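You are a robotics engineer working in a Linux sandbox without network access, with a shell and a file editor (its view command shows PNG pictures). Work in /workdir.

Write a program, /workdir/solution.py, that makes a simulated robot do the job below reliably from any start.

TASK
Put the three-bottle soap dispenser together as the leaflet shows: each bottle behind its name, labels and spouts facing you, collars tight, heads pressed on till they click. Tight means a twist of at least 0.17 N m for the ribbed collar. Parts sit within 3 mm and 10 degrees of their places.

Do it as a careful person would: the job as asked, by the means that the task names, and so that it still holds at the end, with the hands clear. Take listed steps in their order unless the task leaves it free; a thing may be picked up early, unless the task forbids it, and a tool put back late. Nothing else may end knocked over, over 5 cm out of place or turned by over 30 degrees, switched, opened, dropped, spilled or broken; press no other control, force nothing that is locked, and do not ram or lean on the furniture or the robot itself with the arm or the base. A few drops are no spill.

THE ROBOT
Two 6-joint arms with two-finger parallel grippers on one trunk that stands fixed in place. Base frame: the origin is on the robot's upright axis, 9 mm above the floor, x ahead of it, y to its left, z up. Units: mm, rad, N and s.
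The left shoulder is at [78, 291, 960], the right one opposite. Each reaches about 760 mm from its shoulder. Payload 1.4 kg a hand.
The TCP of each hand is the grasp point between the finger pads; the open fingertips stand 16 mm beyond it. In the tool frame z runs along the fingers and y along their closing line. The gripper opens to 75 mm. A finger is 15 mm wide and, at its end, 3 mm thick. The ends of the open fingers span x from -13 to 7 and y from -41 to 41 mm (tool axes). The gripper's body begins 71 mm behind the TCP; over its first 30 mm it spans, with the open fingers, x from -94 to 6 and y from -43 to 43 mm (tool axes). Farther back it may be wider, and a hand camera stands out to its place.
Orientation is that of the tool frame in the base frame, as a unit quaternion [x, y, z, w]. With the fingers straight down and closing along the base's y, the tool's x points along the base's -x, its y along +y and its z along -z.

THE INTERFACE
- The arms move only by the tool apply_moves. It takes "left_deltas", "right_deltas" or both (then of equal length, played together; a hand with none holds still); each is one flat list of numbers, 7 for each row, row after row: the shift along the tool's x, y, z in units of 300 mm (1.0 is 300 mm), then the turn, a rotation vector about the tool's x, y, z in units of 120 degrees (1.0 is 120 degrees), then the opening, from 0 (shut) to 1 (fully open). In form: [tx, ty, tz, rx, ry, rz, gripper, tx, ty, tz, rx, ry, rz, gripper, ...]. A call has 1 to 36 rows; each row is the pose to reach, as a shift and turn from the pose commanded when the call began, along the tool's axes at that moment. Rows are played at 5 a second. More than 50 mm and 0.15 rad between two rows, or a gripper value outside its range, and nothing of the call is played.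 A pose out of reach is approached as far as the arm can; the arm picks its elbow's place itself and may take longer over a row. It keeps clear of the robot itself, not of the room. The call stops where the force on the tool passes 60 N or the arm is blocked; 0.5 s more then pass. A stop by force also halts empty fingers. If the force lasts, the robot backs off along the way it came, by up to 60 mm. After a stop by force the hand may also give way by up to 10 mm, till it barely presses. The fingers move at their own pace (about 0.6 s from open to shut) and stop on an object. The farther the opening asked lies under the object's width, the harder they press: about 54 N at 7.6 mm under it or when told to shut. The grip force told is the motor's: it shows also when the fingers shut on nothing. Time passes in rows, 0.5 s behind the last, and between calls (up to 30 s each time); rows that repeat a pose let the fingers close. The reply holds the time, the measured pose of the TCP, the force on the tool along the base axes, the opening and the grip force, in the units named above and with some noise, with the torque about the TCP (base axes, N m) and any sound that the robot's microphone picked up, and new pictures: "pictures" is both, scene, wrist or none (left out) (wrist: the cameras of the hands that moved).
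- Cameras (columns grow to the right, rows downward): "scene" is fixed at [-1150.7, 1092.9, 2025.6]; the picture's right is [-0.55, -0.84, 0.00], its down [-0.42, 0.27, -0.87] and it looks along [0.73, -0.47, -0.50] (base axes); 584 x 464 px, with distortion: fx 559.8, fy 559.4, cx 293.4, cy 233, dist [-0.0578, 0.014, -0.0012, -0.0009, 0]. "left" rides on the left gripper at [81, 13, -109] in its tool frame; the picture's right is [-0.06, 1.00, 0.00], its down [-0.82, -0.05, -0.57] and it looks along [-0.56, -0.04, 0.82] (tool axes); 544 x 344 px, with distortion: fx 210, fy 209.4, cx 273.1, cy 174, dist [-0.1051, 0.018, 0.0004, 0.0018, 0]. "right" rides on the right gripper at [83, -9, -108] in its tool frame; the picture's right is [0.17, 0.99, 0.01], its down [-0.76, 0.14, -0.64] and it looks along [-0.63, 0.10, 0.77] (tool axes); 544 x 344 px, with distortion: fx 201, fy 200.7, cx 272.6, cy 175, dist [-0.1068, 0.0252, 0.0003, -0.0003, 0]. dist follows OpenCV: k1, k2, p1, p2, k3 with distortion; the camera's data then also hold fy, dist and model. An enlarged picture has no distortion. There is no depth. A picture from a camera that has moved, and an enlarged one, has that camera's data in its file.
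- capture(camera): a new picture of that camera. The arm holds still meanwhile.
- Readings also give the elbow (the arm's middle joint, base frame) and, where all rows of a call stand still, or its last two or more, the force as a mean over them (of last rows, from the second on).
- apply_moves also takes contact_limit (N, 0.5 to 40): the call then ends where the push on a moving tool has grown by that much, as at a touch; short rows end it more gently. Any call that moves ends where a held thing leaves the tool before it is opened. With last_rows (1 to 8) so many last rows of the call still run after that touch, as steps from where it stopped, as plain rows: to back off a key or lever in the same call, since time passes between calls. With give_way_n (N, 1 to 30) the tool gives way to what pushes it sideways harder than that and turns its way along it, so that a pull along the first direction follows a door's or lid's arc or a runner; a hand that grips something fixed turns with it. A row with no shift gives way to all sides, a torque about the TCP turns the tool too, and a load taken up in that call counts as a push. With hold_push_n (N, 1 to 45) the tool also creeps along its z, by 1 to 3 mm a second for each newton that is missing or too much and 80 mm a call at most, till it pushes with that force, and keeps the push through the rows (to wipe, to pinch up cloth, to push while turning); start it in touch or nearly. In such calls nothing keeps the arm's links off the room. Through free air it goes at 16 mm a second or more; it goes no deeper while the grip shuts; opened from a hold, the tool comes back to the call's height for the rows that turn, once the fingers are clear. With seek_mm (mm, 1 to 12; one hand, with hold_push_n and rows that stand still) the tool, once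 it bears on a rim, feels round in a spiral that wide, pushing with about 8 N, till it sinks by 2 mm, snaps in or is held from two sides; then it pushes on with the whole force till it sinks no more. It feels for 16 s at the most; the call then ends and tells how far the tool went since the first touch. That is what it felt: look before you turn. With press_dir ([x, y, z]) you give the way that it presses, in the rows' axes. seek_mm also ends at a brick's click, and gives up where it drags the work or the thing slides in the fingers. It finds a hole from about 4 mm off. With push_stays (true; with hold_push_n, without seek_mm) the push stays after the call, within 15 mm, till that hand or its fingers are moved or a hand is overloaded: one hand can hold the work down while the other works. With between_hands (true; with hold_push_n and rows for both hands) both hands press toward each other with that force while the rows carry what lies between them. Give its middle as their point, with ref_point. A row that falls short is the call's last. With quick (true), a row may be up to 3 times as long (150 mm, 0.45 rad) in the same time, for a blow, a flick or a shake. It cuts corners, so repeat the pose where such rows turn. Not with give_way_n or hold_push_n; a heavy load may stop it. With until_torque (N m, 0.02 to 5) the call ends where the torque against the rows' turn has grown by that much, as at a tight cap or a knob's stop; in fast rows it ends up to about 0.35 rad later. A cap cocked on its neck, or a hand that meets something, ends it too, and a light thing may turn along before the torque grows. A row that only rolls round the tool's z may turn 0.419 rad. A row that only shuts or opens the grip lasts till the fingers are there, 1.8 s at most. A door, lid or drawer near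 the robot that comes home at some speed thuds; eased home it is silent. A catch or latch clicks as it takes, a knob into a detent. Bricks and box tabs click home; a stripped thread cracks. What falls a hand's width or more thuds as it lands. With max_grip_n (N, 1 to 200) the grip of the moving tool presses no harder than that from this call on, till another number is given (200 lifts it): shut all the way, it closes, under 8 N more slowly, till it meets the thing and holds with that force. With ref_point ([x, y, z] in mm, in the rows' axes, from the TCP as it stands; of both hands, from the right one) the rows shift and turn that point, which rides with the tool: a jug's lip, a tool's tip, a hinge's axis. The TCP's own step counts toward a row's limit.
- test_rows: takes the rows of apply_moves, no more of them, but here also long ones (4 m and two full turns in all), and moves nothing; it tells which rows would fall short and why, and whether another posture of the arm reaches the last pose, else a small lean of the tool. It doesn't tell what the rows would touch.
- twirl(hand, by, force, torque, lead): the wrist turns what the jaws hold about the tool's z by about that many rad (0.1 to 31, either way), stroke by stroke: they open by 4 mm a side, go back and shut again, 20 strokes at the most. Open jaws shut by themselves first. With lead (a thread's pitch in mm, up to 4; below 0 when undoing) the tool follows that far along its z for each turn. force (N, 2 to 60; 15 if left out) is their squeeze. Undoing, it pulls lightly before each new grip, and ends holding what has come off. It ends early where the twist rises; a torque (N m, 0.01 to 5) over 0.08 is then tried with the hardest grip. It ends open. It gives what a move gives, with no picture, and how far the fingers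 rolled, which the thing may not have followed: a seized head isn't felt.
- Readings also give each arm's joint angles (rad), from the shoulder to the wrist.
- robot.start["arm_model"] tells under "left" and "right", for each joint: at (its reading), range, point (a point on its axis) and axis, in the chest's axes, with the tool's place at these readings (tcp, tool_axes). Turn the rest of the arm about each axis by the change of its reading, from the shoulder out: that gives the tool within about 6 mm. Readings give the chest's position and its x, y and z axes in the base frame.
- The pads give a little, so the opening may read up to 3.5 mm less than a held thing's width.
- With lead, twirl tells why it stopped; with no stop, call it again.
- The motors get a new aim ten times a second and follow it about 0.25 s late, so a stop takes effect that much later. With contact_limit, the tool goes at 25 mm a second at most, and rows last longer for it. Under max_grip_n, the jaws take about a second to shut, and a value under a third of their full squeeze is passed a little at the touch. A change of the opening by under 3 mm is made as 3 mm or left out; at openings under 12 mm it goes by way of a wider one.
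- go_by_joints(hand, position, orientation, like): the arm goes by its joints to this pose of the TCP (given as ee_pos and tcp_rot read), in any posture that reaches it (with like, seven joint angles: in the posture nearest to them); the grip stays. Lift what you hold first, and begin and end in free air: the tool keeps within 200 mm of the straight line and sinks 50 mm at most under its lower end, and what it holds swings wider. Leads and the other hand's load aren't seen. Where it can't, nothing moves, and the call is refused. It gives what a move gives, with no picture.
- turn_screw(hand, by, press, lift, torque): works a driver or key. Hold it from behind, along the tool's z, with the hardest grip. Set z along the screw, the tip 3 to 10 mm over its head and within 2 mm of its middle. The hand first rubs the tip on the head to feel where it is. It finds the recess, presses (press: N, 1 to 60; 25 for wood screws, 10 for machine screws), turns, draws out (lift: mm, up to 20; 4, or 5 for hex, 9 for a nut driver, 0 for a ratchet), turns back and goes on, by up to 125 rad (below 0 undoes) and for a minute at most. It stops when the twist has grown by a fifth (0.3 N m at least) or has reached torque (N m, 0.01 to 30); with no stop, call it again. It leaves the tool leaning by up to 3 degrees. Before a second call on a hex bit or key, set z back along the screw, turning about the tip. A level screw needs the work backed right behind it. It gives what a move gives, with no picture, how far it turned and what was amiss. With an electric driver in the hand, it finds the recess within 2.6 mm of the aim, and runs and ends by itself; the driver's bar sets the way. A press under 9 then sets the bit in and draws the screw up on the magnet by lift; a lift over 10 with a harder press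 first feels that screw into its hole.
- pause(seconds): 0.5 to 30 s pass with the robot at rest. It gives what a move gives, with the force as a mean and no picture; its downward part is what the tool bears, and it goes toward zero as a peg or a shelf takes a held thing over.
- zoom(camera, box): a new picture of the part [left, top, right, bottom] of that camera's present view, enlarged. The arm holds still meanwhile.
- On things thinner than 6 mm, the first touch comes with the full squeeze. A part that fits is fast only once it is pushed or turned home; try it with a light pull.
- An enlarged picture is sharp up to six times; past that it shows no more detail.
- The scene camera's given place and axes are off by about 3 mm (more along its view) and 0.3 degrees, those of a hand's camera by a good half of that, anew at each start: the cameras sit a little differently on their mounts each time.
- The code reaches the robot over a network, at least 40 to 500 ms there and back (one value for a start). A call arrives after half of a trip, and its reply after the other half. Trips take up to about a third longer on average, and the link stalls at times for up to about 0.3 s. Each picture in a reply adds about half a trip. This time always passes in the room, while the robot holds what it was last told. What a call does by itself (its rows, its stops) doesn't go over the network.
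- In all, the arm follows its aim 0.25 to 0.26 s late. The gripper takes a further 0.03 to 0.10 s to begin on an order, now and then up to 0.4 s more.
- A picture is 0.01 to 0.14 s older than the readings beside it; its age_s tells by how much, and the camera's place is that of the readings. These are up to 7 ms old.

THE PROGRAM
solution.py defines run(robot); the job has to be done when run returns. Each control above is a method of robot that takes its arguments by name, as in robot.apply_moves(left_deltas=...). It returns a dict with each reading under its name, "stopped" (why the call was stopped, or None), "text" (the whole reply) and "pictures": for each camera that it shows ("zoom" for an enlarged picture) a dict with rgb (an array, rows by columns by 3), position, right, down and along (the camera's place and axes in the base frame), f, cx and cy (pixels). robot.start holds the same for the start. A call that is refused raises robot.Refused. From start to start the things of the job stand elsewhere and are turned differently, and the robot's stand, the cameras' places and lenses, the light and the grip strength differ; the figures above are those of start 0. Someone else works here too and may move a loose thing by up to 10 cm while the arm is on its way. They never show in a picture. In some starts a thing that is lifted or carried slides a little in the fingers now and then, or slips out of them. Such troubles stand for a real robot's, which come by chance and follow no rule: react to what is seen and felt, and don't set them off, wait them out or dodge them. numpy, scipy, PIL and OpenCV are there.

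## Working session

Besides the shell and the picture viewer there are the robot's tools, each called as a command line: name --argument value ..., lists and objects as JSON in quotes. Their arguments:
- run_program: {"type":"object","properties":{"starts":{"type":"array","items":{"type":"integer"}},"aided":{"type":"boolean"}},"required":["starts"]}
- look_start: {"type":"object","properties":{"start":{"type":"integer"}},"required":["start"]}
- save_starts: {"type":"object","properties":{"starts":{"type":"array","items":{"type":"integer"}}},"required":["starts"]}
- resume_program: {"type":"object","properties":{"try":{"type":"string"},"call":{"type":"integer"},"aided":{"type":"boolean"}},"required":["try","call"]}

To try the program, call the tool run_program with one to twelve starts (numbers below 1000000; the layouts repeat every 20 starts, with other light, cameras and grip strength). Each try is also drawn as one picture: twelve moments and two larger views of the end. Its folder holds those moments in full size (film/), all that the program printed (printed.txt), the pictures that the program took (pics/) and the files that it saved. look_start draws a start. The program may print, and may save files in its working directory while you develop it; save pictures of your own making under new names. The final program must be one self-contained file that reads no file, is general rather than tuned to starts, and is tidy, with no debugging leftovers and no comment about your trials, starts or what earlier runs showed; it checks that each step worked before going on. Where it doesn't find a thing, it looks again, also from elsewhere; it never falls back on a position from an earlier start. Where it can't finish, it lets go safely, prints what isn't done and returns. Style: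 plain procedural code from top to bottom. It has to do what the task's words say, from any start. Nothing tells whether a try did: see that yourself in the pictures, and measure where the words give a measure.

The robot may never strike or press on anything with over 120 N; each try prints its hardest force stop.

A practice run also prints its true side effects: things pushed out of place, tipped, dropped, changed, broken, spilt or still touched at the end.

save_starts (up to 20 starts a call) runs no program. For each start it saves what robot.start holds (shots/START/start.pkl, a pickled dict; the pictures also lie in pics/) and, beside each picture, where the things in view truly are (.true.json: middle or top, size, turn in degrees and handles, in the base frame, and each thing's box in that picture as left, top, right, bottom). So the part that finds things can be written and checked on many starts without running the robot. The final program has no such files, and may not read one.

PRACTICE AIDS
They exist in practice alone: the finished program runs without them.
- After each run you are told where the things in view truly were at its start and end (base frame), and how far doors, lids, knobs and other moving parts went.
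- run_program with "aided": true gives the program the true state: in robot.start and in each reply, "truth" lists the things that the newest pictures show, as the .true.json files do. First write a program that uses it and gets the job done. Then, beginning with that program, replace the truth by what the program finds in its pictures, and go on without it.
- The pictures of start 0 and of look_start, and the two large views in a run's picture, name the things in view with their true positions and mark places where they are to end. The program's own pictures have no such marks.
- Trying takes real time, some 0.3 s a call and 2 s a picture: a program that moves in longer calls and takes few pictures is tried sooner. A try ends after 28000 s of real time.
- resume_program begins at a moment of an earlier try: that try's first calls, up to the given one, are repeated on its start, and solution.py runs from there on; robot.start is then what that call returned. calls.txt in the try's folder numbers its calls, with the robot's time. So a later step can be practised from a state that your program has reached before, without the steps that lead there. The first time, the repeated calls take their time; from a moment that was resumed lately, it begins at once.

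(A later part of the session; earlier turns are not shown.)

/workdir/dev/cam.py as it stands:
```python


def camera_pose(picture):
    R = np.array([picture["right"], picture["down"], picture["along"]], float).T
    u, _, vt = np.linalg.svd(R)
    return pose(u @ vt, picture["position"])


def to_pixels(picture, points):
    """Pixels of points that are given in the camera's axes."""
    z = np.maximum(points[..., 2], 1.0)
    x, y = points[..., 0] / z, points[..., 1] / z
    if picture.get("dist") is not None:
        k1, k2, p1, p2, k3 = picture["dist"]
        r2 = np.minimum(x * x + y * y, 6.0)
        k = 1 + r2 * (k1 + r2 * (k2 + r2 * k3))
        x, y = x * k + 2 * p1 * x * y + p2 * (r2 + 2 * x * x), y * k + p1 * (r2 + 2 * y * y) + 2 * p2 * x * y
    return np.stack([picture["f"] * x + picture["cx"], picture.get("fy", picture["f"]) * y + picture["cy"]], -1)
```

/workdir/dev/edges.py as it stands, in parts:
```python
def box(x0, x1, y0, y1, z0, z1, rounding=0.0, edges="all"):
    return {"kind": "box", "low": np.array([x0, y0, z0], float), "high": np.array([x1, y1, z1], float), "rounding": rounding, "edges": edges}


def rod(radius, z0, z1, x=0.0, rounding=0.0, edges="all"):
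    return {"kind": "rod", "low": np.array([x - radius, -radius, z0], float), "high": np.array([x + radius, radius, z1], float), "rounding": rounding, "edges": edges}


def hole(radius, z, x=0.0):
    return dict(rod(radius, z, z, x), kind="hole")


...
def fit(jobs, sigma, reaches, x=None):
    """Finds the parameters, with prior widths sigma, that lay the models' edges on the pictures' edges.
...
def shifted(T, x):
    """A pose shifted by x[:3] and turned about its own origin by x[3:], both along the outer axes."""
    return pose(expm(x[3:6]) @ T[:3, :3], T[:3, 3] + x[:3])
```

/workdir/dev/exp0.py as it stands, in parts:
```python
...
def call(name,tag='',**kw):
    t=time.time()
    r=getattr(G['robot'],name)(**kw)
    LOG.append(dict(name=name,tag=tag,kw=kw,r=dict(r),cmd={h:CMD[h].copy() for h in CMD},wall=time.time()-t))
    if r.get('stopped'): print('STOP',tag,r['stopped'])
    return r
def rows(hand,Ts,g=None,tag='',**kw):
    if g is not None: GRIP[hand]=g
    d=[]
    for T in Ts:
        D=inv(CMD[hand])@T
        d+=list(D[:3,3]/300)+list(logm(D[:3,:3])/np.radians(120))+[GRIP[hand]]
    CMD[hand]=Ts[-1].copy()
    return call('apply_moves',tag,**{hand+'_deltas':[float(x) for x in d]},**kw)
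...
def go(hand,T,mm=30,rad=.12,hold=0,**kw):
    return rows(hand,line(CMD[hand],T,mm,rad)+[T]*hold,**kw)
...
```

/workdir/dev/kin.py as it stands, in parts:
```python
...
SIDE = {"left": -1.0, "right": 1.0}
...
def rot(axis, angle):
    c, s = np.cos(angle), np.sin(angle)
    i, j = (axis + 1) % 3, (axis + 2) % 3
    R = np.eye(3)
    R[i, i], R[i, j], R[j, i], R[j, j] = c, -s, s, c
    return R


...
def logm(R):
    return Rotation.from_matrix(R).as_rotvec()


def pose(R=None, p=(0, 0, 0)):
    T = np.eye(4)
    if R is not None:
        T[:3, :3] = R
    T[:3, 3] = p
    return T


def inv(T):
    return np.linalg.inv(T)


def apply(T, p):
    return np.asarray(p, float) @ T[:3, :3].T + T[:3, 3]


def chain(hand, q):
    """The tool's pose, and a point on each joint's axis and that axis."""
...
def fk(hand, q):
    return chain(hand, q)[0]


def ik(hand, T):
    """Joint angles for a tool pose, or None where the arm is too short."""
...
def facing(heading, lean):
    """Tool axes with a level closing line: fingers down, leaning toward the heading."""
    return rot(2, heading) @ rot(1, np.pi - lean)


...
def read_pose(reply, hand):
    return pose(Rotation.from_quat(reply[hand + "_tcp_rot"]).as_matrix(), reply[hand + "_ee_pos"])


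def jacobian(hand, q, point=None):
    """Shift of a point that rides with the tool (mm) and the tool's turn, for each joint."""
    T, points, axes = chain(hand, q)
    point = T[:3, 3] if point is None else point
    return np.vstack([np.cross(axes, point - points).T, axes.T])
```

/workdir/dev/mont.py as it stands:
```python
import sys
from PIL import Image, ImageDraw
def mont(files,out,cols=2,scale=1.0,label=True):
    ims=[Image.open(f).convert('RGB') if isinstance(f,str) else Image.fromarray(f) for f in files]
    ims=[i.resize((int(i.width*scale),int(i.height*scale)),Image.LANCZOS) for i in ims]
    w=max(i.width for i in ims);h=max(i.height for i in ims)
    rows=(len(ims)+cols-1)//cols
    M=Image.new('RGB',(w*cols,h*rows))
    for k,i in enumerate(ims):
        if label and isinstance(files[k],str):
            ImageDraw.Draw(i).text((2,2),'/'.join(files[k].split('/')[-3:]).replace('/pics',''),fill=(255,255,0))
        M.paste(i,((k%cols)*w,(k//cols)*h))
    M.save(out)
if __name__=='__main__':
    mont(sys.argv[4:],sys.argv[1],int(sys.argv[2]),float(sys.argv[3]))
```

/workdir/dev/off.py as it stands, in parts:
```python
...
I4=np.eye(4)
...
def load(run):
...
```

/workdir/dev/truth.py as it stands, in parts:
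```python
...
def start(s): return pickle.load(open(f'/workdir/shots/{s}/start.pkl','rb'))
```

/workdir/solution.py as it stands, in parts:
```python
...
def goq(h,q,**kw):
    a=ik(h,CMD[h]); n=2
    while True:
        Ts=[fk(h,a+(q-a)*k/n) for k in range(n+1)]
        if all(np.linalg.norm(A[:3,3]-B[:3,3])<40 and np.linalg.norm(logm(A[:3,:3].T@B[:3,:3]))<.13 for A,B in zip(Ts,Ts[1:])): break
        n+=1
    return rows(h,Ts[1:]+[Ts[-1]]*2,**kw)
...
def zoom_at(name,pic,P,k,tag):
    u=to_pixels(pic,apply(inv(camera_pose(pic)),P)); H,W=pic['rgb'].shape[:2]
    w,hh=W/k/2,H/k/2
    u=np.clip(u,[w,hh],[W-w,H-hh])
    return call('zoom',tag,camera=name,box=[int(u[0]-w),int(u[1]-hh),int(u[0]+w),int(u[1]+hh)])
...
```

View /workdir/tmp/a.png

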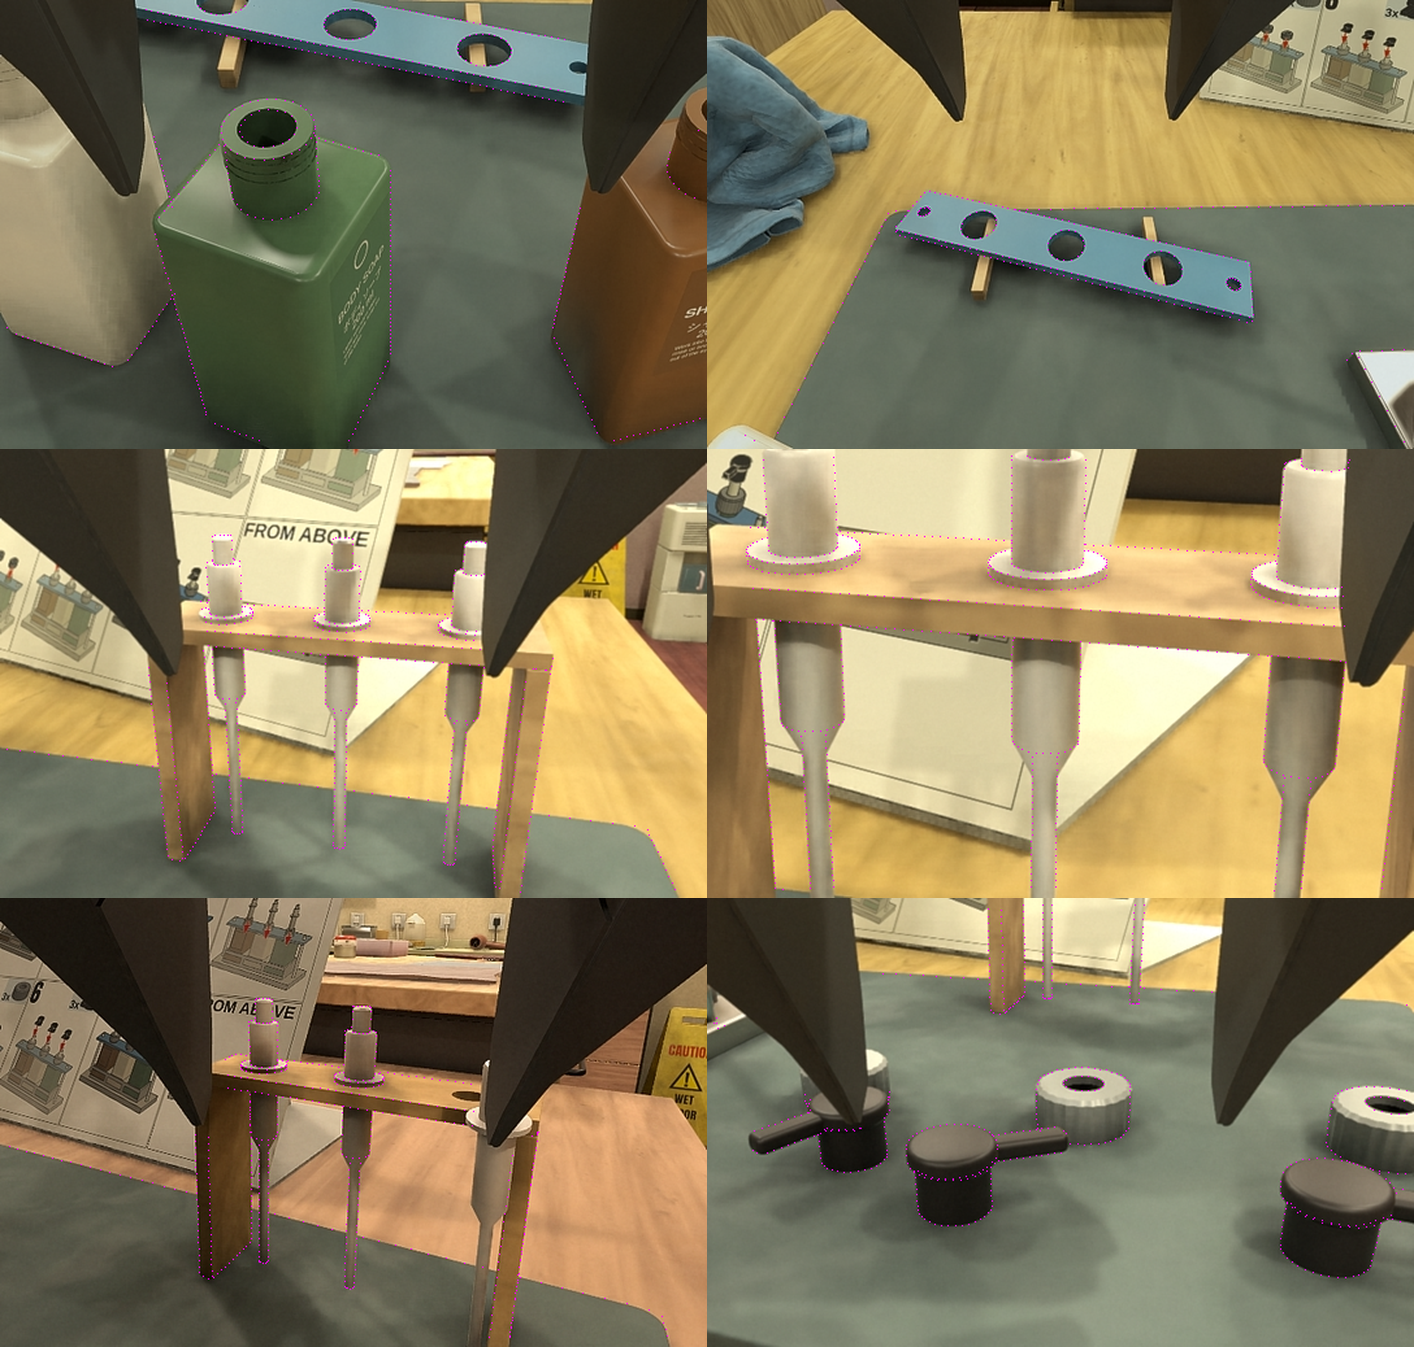

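```bash
cd /workdir; cat > dev/kit.py <<'EOF'


# The kit in its own units, which are millimetres but for a common scale that is measured at each start.
# The origin lies on the mat under the holder's middle: x to the right, y to the back, z up.
PITCH, POST_X = 68.0, 114.0
FLOOR_Z, RIM_Z, SHOULDER_Z, NECK_Z = 13.0, 47.0, 113.0, 135.0
MAT = [box(-440, 440, -165, 165, -8, 0, edges="outline")]
HOLDER = ([box(-124.8, 124.8, -42.3, 42.3, -2, 13), box(-97.5, 97.5, -29.5, -25.9, 13, 47), box(-97.5, 97.5, 25.9, 29.5, 13, 47)]
          + [box(a, b, -25.9, 25.9, 13, 47) for a, b in ((-97.5, -93.9), (-42.1, -25.9), (25.9, 42.1), (93.9, 97.5))]
          + [rod(3.85, 13, 129.7, x) for x in (-POST_X, POST_X)]
          + [box(x - 29.1, x + 29.1, -29.7, -29.6, 22, 38, edges="outline") for x in (-PITCH, 0, PITCH)])
RACK = [box(225, 375, 90, 130, 104, 110), box(225, 232.7, 90, 130, 0, 104), box(367.3, 375, 90, 130, 0, 104)]
SHAPES = {
    "bottle": [box(-25, 25, -25, 25, -0.4, 100.6, 4.5), rod(11.5, 100, 122), hole(7, 122)],
    "plate": [box(-125, 125, -20, 20, 0, 6)] + [hole(12.9, 6, x) for x in (-PITCH, 0, PITCH)] + [hole(4.25, 6, x) for x in (-POST_X, POST_X)],
    "stem": [rod(2.5, 0, 66, edges="outline"), rod(6.5, 74, 105, edges="outline"), rod(11, 105, 107),
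             rod(6.7, 107, 127, rounding=0.8), rod(3.9, 127, 137.5, rounding=0.8)],
    "collar": [rod(16.5, 0, 16, rounding=0.7), hole(7, 16)],
    "head": [rod(13, 15, 21, rounding=1.6), rod(10.9, 0, 15), box(-4, 4, -34, -8, 14.2, 19.9, 1.6)],
}
EOF
cat >> dev/off.py <<'EOF'
exec(open('/workdir/dev/kit.py').read())
def true_things(tr,K,s):
    out=[]
    for t in tr:
        for n,c in (('bottle',(0,0,61)),('plate',(0,0,3)),('collar',(0,0,8)),('head',(0,-10.5,10.5)),('stem',(0,0,68.75))):
            if n in t['name']:
                T=pose(K[:3,:3].T@rot(2,np.radians(t['yaw'])),apply(inv(K),t['centre'])/s)@pose(p=-np.array(c))
                z={'plate':12,'stem':5}.get(n,0)
                if abs(T[2,3]-z)<2: T[2,3]=z
                out.append((n,T))
    return out
EOF
sed -i 's/\[0\]\/846/[0]\/880/' dev/off.py
cat > tmp/a.py <<'EOF'
exec(open('dev/off.py').read())
P,TT=pickle.load(open('tmp/P4.pkl','rb'))
out={}
for run in ('2','5','18'):
    V,K,s,tr=load('005_start'+run); th=true_things(tr,K,s)
    i=0
    for n,T in th:
        k=f'_{run}_{n}_{i}'; i+=1
        T[:2,3]+=np.array([P.get(k+'x',0),P.get(k+'y',0)])/.964; T[:2,3]*=.962/.964; T[:3,:3]=T[:3,:3]@rot(2,np.radians(P.get(k+'a',0)))
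    oth=[(MAT,I4),(HOLDER,I4),(RACK,I4)]+[(SHAPES[n],T) for n,T in th]
    R=[]
    for v in V:
        if v['zoom'] or v['hand']=='scene' or v['i']==0: continue
        T0=TT[run,v['i']].copy(); T0[:3,3]/=.964
        js=[dict(view=v,shapes=b,poses=lambda x,c=c:(shifted(T0,x),c),others=oth,slack=.2 if k<3 else .5) for k,(b,c) in enumerate(oth)]
        x,H,n=fit(js,[10]*3+[.05]*3,[6,4,3,2,2])
        R.append(dict(hand=v['hand'],i=v['i'],T=shifted(T0,x),H=H,n=n.sum(0),tool=read_pose(v['r'],v['hand']),cam=camera_pose(v),cmd=v['cmd'][v['hand']]))
    out[run]=(R,K,s); print(' '.join('%d/%d'%tuple(r['n']) for r in R[::4]))
pickle.dump(out,open('tmp/cal.pkl','wb'))
EOF
time python3 tmp/a.py
cat > tmp/b.py <<'EOF'
exec(open('dev/off.py').read())
from scipy.optimize import least_squares
D=pickle.load(open('tmp/cal.pkl','rb'))
def grav(h,q):
    T,P,A=chain(h,q); tau=np.zeros(6)
    for m,p,n in ((1.4,(P[1]+P[2])/2,2),(1.0,(P[2]+P[3])/2,3),(.47,(P[3]+P[4])/2,4),(.4,P[4],5),(.7,apply(T,[-44,0,-90]),6)):
        tau[:n]+=np.cross(A[:n],p-P[:n])[:,2]*-9.81*m/1000
    return tau
for run,(R,K,s) in D.items():
  for h in SIDE:
    S=[r for r in R if r['hand']==h]
    Q=[ik(h,r['tool']) for r in S]; Gv=[grav(h,q) for q in Q]
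    Ws=[np.linalg.cholesky(inv(inv(r['H'])+np.diag([.3]*3+[.001]*3)**2)).T for r in S]
    def res(x,mode,raw=False):
        o=[]
        for r,q,g,W in zip(S,Q,Gv,Ws):
            T=fk(h,q+x[:6]+x[6:12]*g*(mode>0)+x[25:31]*np.tanh(g/.05)*(mode>1))@inv(r['tool'])@r['cam']@shifted(I4,x[12:18])
            T=inv(shifted(K,x[18:24]))@T; T[:3,3]/=s*(1+x[24])
            d=np.r_[T[:3,3]-r['T'][:3,3],logm(T[:3,:3]@r['T'][:3,:3].T)]
            o.append(d if raw else W@d)
        if raw: return np.array(o)
        return np.r_[np.ravel(o),x/np.r_[[.05]*6,[.02]*6,[2]*3,[.004]*3,[.5]*3,1e-3,1e-3,.005,.001,[.02]*6]]
    for mode in (0,1,2):
        x=least_squares(res,np.zeros(31),args=(mode,),loss='soft_l1',x_scale='jac',max_nfev=15).x; d=res(x,mode,True)
        print(run,h,mode,'mad',1.48*np.median(abs(d),0)*[1,1,1,1e3,1e3,1e3],'off',(x[:6]*1e3).round(),'c',(x[7:12]*1e3).round(1),'b',(x[26:]*1e3).round(),'cam',x[12:15].round(1),(x[15:18]*1e3).round())
EOF
python3 tmp/b.py
```

```text
629/848 1056/1498 130/560 715/991 987/1376 527/662 817/1109 1083/1369 406/517 655/822 378/470 853/1194 950/1163
381/451 213/250 341/406 714/858 518/676 946/1296 580/684 871/1175 857/1218 621/794 691/1000 817/1057 804/1002
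533/617 1084/1464 379/436 734/891 959/1261 322/388 791/995 1032/1278 877/1097 833/1119 743/939 499/627 730/998
2 left 0 mad [1.36 2.64 2.01 3.17 3.98 4.4 ] off [ 14.  24. -26. 103.  10.   1.] c [-0. -0.  0. -0. -0.] b [0. 0. 0. 0. 0.] cam [-0.6 -3.6  2. ] [ 1. -2. -1.]
2 left 1 mad [1.86 2.03 2.08 4.41 5.26 4.43] off [18.  4.  4. 68.  3.  1.] c [ 1.9  0.5 -2.9 -8.7  0. ] b [0. 0. 0. 0. 0.] cam [ 0.8 -2.5 -0.1] [ 2. -2. -2.]
2 left 2 mad [1.64 2.51 1.79 4.81 4.25 3.87] off [19. -2. -8. 59.  7.  1.] c [ 1.8 -1.7 -4.2 -7.9  0. ] b [-2. -7. 55.  1.  0.] cam [-0.6 -3.7  1.9] [ 1. -1. -1.]
2 right 0 mad [1.31 0.61 1.04 2.65 1.5  3.62] off [  3.   6.  -1. -39.   6. -22.] c [ 0. -0. -0. -0. -0.] b [0. 0. 0. 0. 0.] cam [0.  0.6 0.8] [-0.  3.  1.]
2 right 1 mad [1.09 0.61 0.73 2.77 1.19 3.49] off [  9. -28.  26. -40.   9. -20.] c [ 1.8 -2.1  3.6  0.8 -0. ] b [0. 0. 0. 0. 0.] cam [-0.3 -0.   1.7] [0. 3. 2.]
2 right 2 mad [1.1  0.59 0.72 2.36 1.22 3.53] off [  9. -26.  22. -36.   9. -20.] c [ 1.8 -2.   4.2 -6.8 -0. ] b [-2.  2. -3.  2.  0.] cam [-0.4  0.2  1.9] [-1.  3.  2.]
5 left 0 mad [1.02 0.7  1.01 2.14 1.69 2.42] off [-14.   9.  -8. -18. -29.  27.] c [ 0.  0. -0. -0.  0.] b [0. 0. 0. 0. 0.] cam [ 1.8  0.8 -7.8] [-5. -1. -2.]
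5 left 1 mad [0.87 0.46 0.61 1.64 1.57 2.45] off [-14. -11.  38. -20. -29.  27.] c [ 1.3 -7.2 12.9  9.6  0. ] b [0. 0. 0. 0. 0.] cam [ 1.7 -0.7 -6.8] [-7. -1. -2.]
5 left 2 mad [0.87 0.47 0.63 1.75 1.47 2.42] off [-14.  -8.  26. -20. -29.  27.] c [ 1.3 -6.7 12.   7.9  0. ] b [-2. 10.  0.  0.  0.] cam [ 1.7 -0.7 -6.8] [-7. -1. -2.]
5 right 0 mad [0.66 0.74 0.45 2.34 1.02 3.07] off [  4.  -0.   5. -16.   1.  21.] c [ 0. -0.  0.  0. -0.] b [0. 0. 0. 0. 0.] cam [-0.7 -0.   0.1] [0. 2. 2.]
5 right 1 mad [0.67 0.6  0.29 1.75 0.92 3.38] off [  3. -21.   9. -21.   2.  19.] c [ 1.   0.5  5.9 -5.6 -0. ] b [0. 0. 0. 0. 0.] cam [-0.3 -2.4  0.6] [2. 1. 2.]
5 right 2 mad [0.68 0.54 0.33 1.55 1.05 3.04] off [  3. -19.   8. -22.   2.  19.] c [  1.    0.5   5.8 -11.9   0. ] b [-3.  1.  2.  1.  0.] cam [-0.3 -2.4  0.6] [2. 1. 1.]
18 left 0 mad [0.86 0.73 0.78 1.32 1.25 2.53] off [ -3.  14.  -5. -29.  -8.  40.] c [-0. -0.  0. -0. -0.] b [0. 0. 0. 0. 0.] cam [ 1.7  1.8 -2. ] [ 1. -3.  1.]
18 left 1 mad [0.87 0.7  0.61 2.66 1.66 2.21] off [ -8.  -8.   2. -29. -10.  56.] c [ 1.2 -0.2  3.6  4.3  0. ] b [0. 0. 0. 0. 0.] cam [-0.4  0.7 -1.1] [ -1.   6. -12.]
18 left 2 mad [0.83 0.69 0.68 2.71 1.43 2.2 ] off [ -6.  -4.   1. -15. -10.  43.] c [ 1.2 -0.1  3.5 -1.5  0. ] b [ -4.   1. -13.   1.   0.] cam [ 1.3  0.7 -1.2] [-1. -1. -1.]
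18 right 0 mad [0.84 0.84 0.36 2.38 1.51 2.85] off [  4.   0.  -6.  18.  19. -12.] c [-0. -0. -0.  0. -0.] b [0. 0. 0. 0. 0.] cam [-1.2 -0.6 -3.9] [0. 2. 2.]
18 right 1 mad [0.76 0.55 0.4  1.4  0.91 2.52] off [  6.  -9.  -3.  17.  19. -11.] c [ 0.5  0.2  5.8 19.2 -0. ] b [0. 0. 0. 0. 0.] cam [-1.4 -1.9 -1.9] [-2.  1.  2.]
18 right 2 mad [0.73 0.55 0.36 1.61 0.93 2.54] off [  7.  -8.  -2.  12.  20. -11.] c [ 0.5  0.1  5.4 17.4 -0. ] b [-1. -0.  5.  0.  0.] cam [-1.4 -1.8 -1.9] [-2.  2.  2.]
real	0m57.663s
user	0m56.538s
sys	0m0.684s
```

```bash
cd /workdir; sed -n '1,/^def main/p' tmp/e.py | head -n -1 > dev/exp1.py; cat > tmp/e.py <<'EOF'
def main(robot):
    tr=robot.start['truth']
    B=[t for t in tr if t['name']=='dispenser holder'][0]
    K=pose(rot(2,np.radians(B['yaw'])),B['centre'][:2]+[B['foot_top_z'][0]])
    rng=np.random.default_rng(1)
    park={h:np.array([-SIDE[h]*.7,0.0,1.7,1.3,0,0]) for h in SIDE}
    goq('right',ik('right',pose(facing(1.0,0.95),[400,-70,960])),tag='obs')
    for hd,g in ((-0.57,1),(-.57,0),(1.0,1),(1.0,0)):
        T=pose(facing(hd,0.0),[460,60,880])
        r=goq('left',ik('left',pose(T[:3,:3],T[:3,3]+[0,0,50])),g=g,tag='show',pictures='wrist')
        zoom_at('left',r['pictures']['left'],apply(read_pose(r,'left'),[0,0,5]),3 if g else 6,'own')
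        p=call('capture','side',camera='right')['pictures']['right']
        zoom_at('right',p,apply(read_pose(r,'left'),[0,0,-50]),1.8,'side')
        zoom_at('right',p,apply(read_pose(r,'left'),[-10,0,-15]),4,'side')
    goq('right',park['right'],tag='park')
    h='left'
    FR=np.array([3,14,10,10,7,8])*1e-3
    T0=pose(facing(-0.4,0.5),[480,100,940])
    goq(h,ik(h,T0),tag='go')
    for k in range(3): rows(h,[T0]*5,tag='still')
    for mode in range(5):
        for k in range(10):
            T=pose(T0[:3,:3],T0[:3,3]+rng.normal(0,3,3)); q=ik(h,T)
            if mode==0: qs=[q]*8
            elif mode==1: qs=[q+FR*a*(-1)**i for i,a in enumerate(np.linspace(2.5,0,12))]
            elif mode==2: qs=[q+FR*a*(-1)**(i//2) for i,a in enumerate(np.linspace(2,0.5,12))]+[q]
            elif mode==3: qs=[q+FR*[1,1,-1,1,1,1]*a*(-1)**i for i,a in enumerate(np.linspace(3,1,8))]+[q]
            elif mode==4: qs=[q+FR*[1,1,-1,1,1,1]*a*(-1)**i for i,a in enumerate([1.7]*10)]+[q]
            rows(h,[fk(h,x) for x in qs],tag=f'd{mode}')
    # press on the mat
    T0=pose(facing(-0.5,0.4),apply(K,[-120,-110,30]))
    goq(h,ik(h,pose(T0[:3,:3],T0[:3,3]+[0,0,140])),tag='go')
    go(h,T0,mm=15,hold=2,tag='go',pictures='wrist')
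    for dz in (10,15,20,25,30,40,50,65,80,50,30,20,10,0):
        r=go(h,pose(T0[:3,:3],T0[:3,3]-[0,0,dz]),mm=5,hold=3,tag='press',pictures='wrist')
        if r['left_ft_force'][2]>40: break
    go(h,T0,mm=10,hold=3,tag='go')
    r=go(h,pose(T0[:3,:3],T0[:3,3]-[0,0,60]),mm=3,tag='touch',contact_limit=5)
    r=rows(h,[CMD[h]]*3,tag='still')
    r=rows(h,[CMD[h]]*15,tag='hold',hold_push_n=25,press_dir=[float(x) for x in -T0[2,:3]],pictures='wrist')
    r=rows(h,[CMD[h]]*3,tag='still')
    go(h,pose(T0[:3,:3],CMD[h][:3,3]+[0,0,80]),mm=10,hold=3,tag='go')
EOF
cat dev/kin.py dev/cam.py dev/exp0.py dev/exp1.py tmp/e.py > solution.py
```

```text
(no output)
```

run_program --starts '[18]' --aided true

```text
start 18: the program crashed; ended at 3 s after 1 calls; force stops 0; side effects: none; picture: runs/006_start18/film.png
truly, at the start (base frame, mm): square shampoo bottle middle [437.0, 189.0, 806.0], turned -80.0 degrees; pump stem middle [556.0, -246.0, 818.0], turned 120.0 degrees; square conditioner bottle middle [490.0, 374.0, 806.0], turned 153.0 degrees; pump stem middle [550.0, -291.0, 818.0], turned -161.0 degrees; square body soap bottle middle [444.0, 304.0, 806.0], turned -31.0 degrees; pump stem middle [544.0, -337.0, 818.0], turned -77.0 degrees; neck plate middle [629.0, 271.0, 761.0], turned -114.0 degrees; ribbed collar middle [422.0, -187.0, 755.0], turned -168.0 degrees; pump head middle [369.0, -202.0, 757.0], turned -124.0 degrees; ribbed collar middle [412.0, -277.0, 755.0], turned 38.0 degrees; pump head middle [358.0, -256.0, 757.0], turned 25.0 degrees; ribbed collar middle [408.0, -371.0, 755.0], turned 97.0 degrees; pump head middle [346.0, -353.0, 757.0], turned -11.0 degrees; dispenser holder middle [483.0, 8.0, 809.0], turned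 -97.0 degrees; dispenser kit board middle [483.0, 8.0, 796.0], turned -97.0 degrees
truly, at the end (base frame, mm): square shampoo bottle middle [437.0, 189.0, 806.0], turned -80.0 degrees; pump stem middle [556.0, -246.0, 818.0], turned 120.0 degrees; square conditioner bottle middle [490.0, 374.0, 806.0], turned 153.0 degrees; pump stem middle [550.0, -291.0, 818.0], turned -161.0 degrees; square body soap bottle middle [444.0, 304.0, 806.0], turned -31.0 degrees; pump stem middle [544.0, -337.0, 818.0], turned -77.0 degrees; neck plate middle [629.0, 271.0, 761.0], turned -114.0 degrees; ribbed collar middle [422.0, -187.0, 755.0], turned -168.0 degrees; pump head middle [369.0, -202.0, 757.0], turned -124.0 degrees; ribbed collar middle [412.0, -277.0, 755.0], turned 38.0 degrees; pump head middle [358.0, -256.0, 757.0], turned 25.0 degrees; ribbed collar middle [408.0, -371.0, 755.0], turned 97.0 degrees; dispenser holder middle [483.0, 8.0, 809.0], turned -97.0 degrees; dispenser kit board middle [483.0, 8.0, 796.0], turned -97.0 degrees; dispenser leaflet middle [823.0, -136.0, 872.0], turned -115.0 degrees
Traceback (most recent call last):
  File "solution.py", line 146, in run
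    try: main(robot)
         ~~~~^^^^^^^
  File "solution.py", line 170, in main
    r=goq('left',ik('left',pose(T[:3,:3],T[:3,3]+[0,0,50])),g=g,tag='show',pictures='wrist')
  File "solution.py", line 151, in goq
    Ts=[fk(h,a+(q-a)*k/n) for k in range(n+1)]
                ~^~
TypeError: unsupported operand type(s) for -: 'NoneType' and 'float'
```

```bash
cd /workdir; cat > tmp/a.py <<'EOF'
exec(open('dev/off.py').read())
np.set_printoptions(precision=1)
L=pickle.load(open('runs/006_start18/log.pkl','rb'))
ims=[e['r']['pictures']['zoom']['rgb'][::-1,::-1] for e in L if e['name']=='zoom']
mont(ims,'tmp/a.png',3,1.0)
h='left'
for m in range(5):
    E=[e for e in L if e['tag']==f'd{m}']
    d=np.array([np.r_[read_pose(e['r'],h)[:3,3]-e['cmd'][h][:3,3],1e3*(ik(h,read_pose(e['r'],h))-ik(h,e['cmd'][h]))] for e in E])
    print(m,'mean',d.mean(0),'std',d.std(0))
for e in L:
    if e['tag'] in('press','touch','still','hold','go'):
        r=e['r'];T=read_pose(r,h);q=ik(h,T);J=jacobian(h,q);J[:3]/=1000
        print(e['tag'],T[:3,3],T[:3,3]-e['cmd'][h][:3,3],(1e3*(q-ik(h,e['cmd'][h]))).round(),r['left_ft_force'],J.T@np.r_[r[h+'_ft_force'],r[h+'_ft_torque']],[l for l in r['text'].split('\n') if not l.startswith(('left_','right_','chest','time','left j'))])
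EOF
python3 tmp/a.py
```

```text
Traceback (most recent call last):
  File "/workdir/tmp/a.py", line 5, in <module>
    mont(ims,'tmp/a.png',3,1.0)
    ~~~~^^^^^^^^^^^^^^^^^^^^^^^
  File "/workdir/dev/mont.py", line 6, in mont
    w=max(i.width for i in ims);h=max(i.height for i in ims)
ValueError: max() iterable argument is empty
```

View /workdir/tmp/a.png

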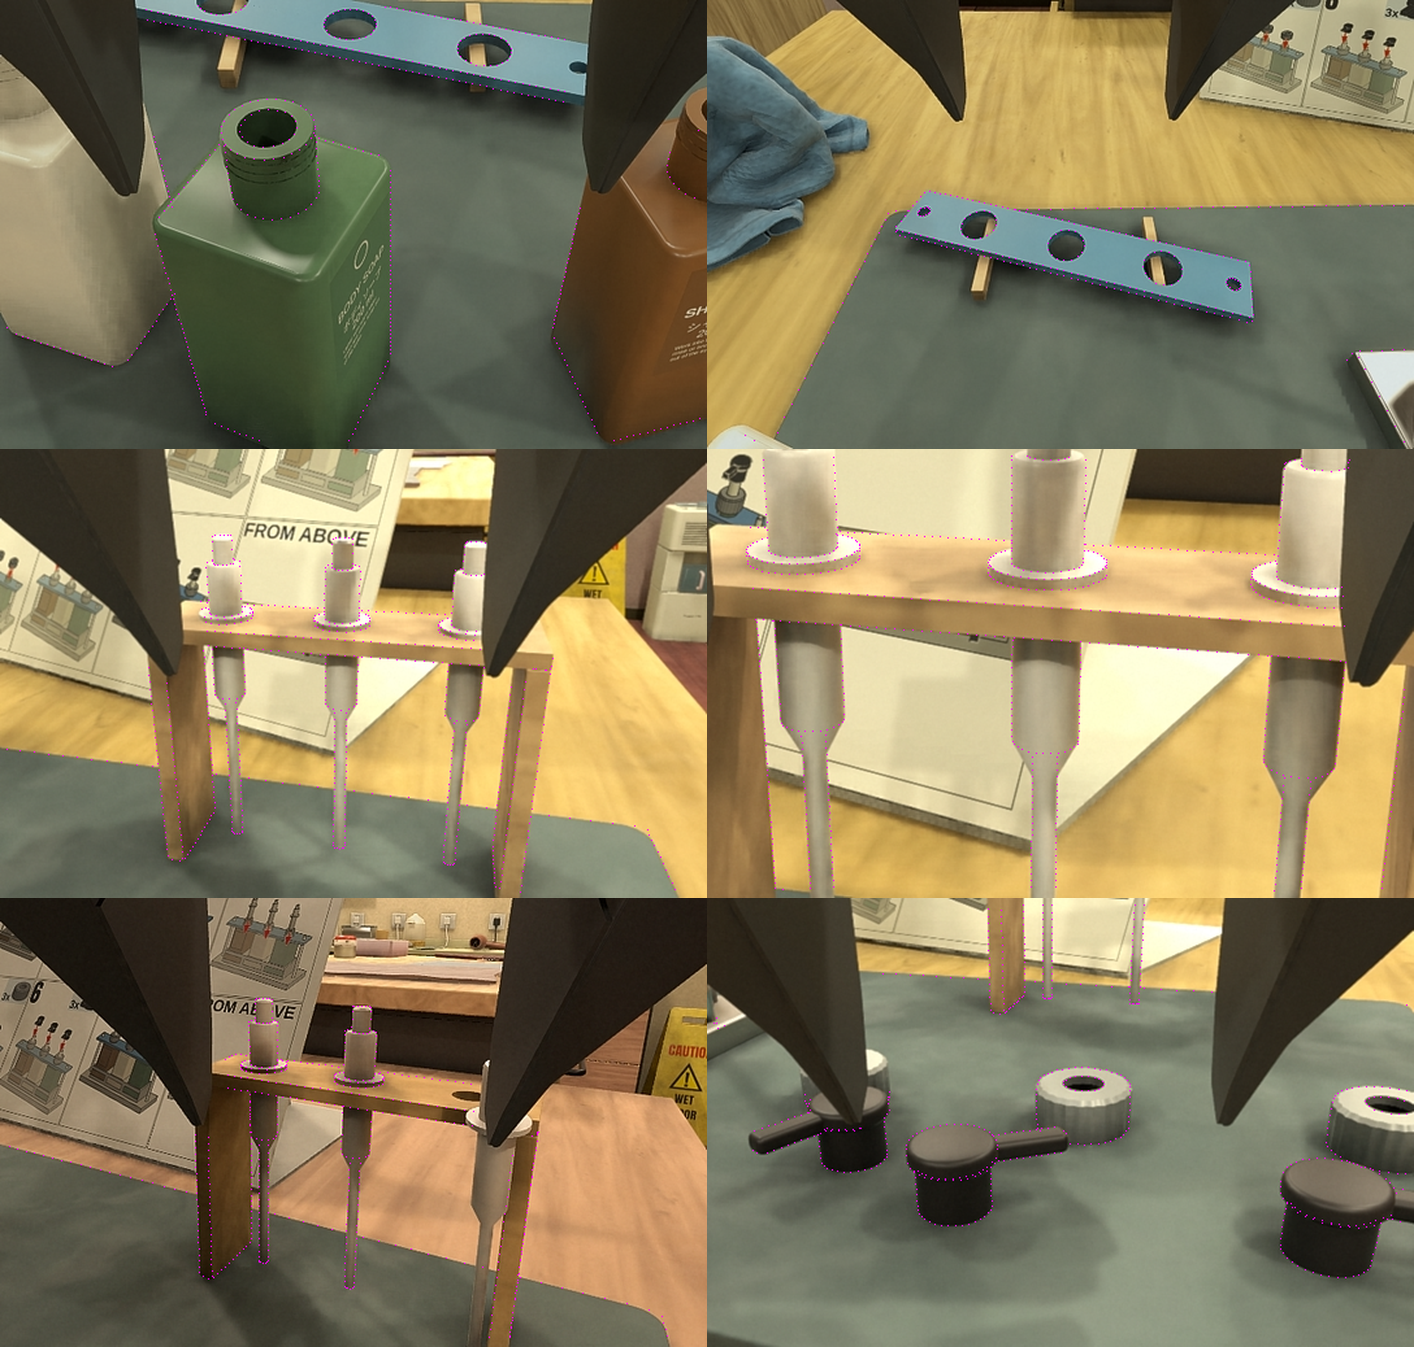

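```bash
cd /workdir; rm tmp/a.png; sed -i 's/\[460,60,880\]/[400,110,880]/; s/\[400,-70,960\]/[320,-40,970]/' tmp/e.py; sed -i 's/006_start18/007_start18/' tmp/a.py; cat dev/kin.py dev/cam.py dev/exp0.py dev/exp1.py tmp/e.py > solution.py; python3 -c "
from solution import *
print(ik('right',pose(facing(1.0,0.95),[320,-40,970])),[ik('left',pose(facing(h,0),[400,110,930])) for h in(-.57,1)])"
```

```text
[ 0.7  -0.23  2.32  0.12 -0.25 -0.18] [array([-0.52,  0.66,  1.15,  1.34,  0.  ,  0.05]), array([-0.4 ,  0.49,  1.42,  1.24, -0.  , -1.4 ])]
```

run_program --starts '[18]' --aided true

```text
start 18: the program crashed; ended at 53 s after 37 calls; force stops 0; side effects: none; picture: runs/007_start18/film.png
truly, at the start (base frame, mm): square shampoo bottle middle [437.0, 189.0, 806.0], turned -80.0 degrees; pump stem middle [556.0, -246.0, 818.0], turned 120.0 degrees; square conditioner bottle middle [490.0, 374.0, 806.0], turned 153.0 degrees; pump stem middle [550.0, -291.0, 818.0], turned -161.0 degrees; square body soap bottle middle [444.0, 304.0, 806.0], turned -31.0 degrees; pump stem middle [544.0, -337.0, 818.0], turned -77.0 degrees; neck plate middle [629.0, 271.0, 761.0], turned -114.0 degrees; ribbed collar middle [422.0, -187.0, 755.0], turned -168.0 degrees; pump head middle [369.0, -202.0, 757.0], turned -124.0 degrees; ribbed collar middle [412.0, -277.0, 755.0], turned 38.0 degrees; pump head middle [358.0, -256.0, 757.0], turned 25.0 degrees; ribbed collar middle [408.0, -371.0, 755.0], turned 97.0 degrees; pump head middle [346.0, -353.0, 757.0], turned -11.0 degrees; dispenser holder middle [483.0, 8.0, 809.0], turned -97.0 degrees; dispenser kit board middle [483.0, 8.0, 796.0], turned -97.0 degrees
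truly, at the end (base frame, mm): square shampoo bottle middle [437.0, 189.0, 806.0], turned -80.0 degrees; pump stem middle [556.0, -246.0, 818.0], turned 120.0 degrees; square conditioner bottle middle [490.0, 374.0, 806.0], turned 153.0 degrees; pump stem middle [550.0, -291.0, 818.0], turned -161.0 degrees; square body soap bottle middle [444.0, 304.0, 806.0], turned -31.0 degrees; pump stem middle [544.0, -337.0, 818.0], turned -77.0 degrees; neck plate middle [629.0, 271.0, 761.0], turned -114.0 degrees; ribbed collar middle [422.0, -187.0, 755.0], turned -168.0 degrees; pump head middle [369.0, -202.0, 757.0], turned -124.0 degrees; ribbed collar middle [412.0, -277.0, 755.0], turned 38.0 degrees; pump head middle [358.0, -256.0, 757.0], turned 25.0 degrees; ribbed collar middle [408.0, -371.0, 755.0], turned 97.0 degrees; pump head middle [346.0, -353.0, 757.0], turned -11.0 degrees; dispenser holder middle [483.0, 8.0, 809.0], turned -97.0 degrees; dispenser kit board middle [483.0, 8.0, 796.0], turned -97.0 degrees; dispenser leaflet middle [823.0, -136.0, 872.0], turned -115.0 degrees
Traceback (most recent call last):
  File "solution.py", line 146, in run
    try: main(robot)
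         ~~~~^^^^^^^
  File "solution.py", line 189, in main
    rows(h,[fk(h,x) for x in qs],tag=f'd{mode}')
    ~~~~^^^^^^^^^^^^^^^^^^^^^^^^^^^^^^^^^^^^^^^^
  File "solution.py", line 135, in rows
    return call('apply_moves',tag,**{hand+'_deltas':[float(x) for x in d]},**kw)
  File "solution.py", line 124, in call
    r=getattr(G['robot'],name)(**kw)
Refused: row 2 steps farther than a row can; nothing moved
```

```bash
cd /workdir; python3 tmp/a.py
```

```text
0 mean [-1.3 -0.1 -2.9 -0.1  5.7  0.4  3.7  3.3 -2.3] std [1.7 1.  2.  3.5 8.  9.2 4.8 2.8 4.1]
1 mean nan std nan
2 mean nan std nan
3 mean nan std nan
4 mean nan std nan
go [479.1  99.7 935.3] [-0.9 -0.3 -4.7] [ 1. 14. -7.  9.  4. -8.] [5.8, -2.9, 0.4] [-0.  -0.2 -1.7 -1.4  0.  -0.1] []
still [479.   99.7 935.1] [-1.  -0.3 -4.9] [ 1. 14. -6.  8.  4. -8.] [3.1, -1.0, -0.2] [ 0.2  0.  -0.7 -0.7 -0.  -0. ] []
still [479.   99.7 935.1] [-1.  -0.3 -4.9] [ 1. 14. -6.  8.  4. -8.] [3.2, -1.1, 0.7] [ 0.2 -0.4 -1.1 -0.8 -0.  -0. ] []
still [479.   99.7 935.1] [-1.  -0.3 -4.9] [ 1. 14. -6.  8.  4. -8.] [3.0, -0.6, 1.0] [ 0.4 -0.5 -1.1 -0.7 -0.1 -0.1] []/workdir/tmp/a.py:10: RuntimeWarning: Mean of empty slice.
  print(m,'mean',d.mean(0),'std',d.std(0))
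numpy/_core/_methods.py:144: RuntimeWarning: invalid value encountered in scalar divide
  ret = ret.dtype.type(ret / rcount)
numpy/_core/_methods.py:222: RuntimeWarning: Degrees of freedom <= 0 for slice
  ret = _var(a, axis=axis, dtype=dtype, out=out, ddof=ddof,
numpy/_core/_methods.py:180: RuntimeWarning: invalid value encountered in divide
  arrmean = um.true_divide(arrmean, div, out=arrmean,
numpy/_core/_methods.py:214: RuntimeWarning: invalid value encountered in scalar divide
  ret = ret.dtype.type(ret / rcount)
```

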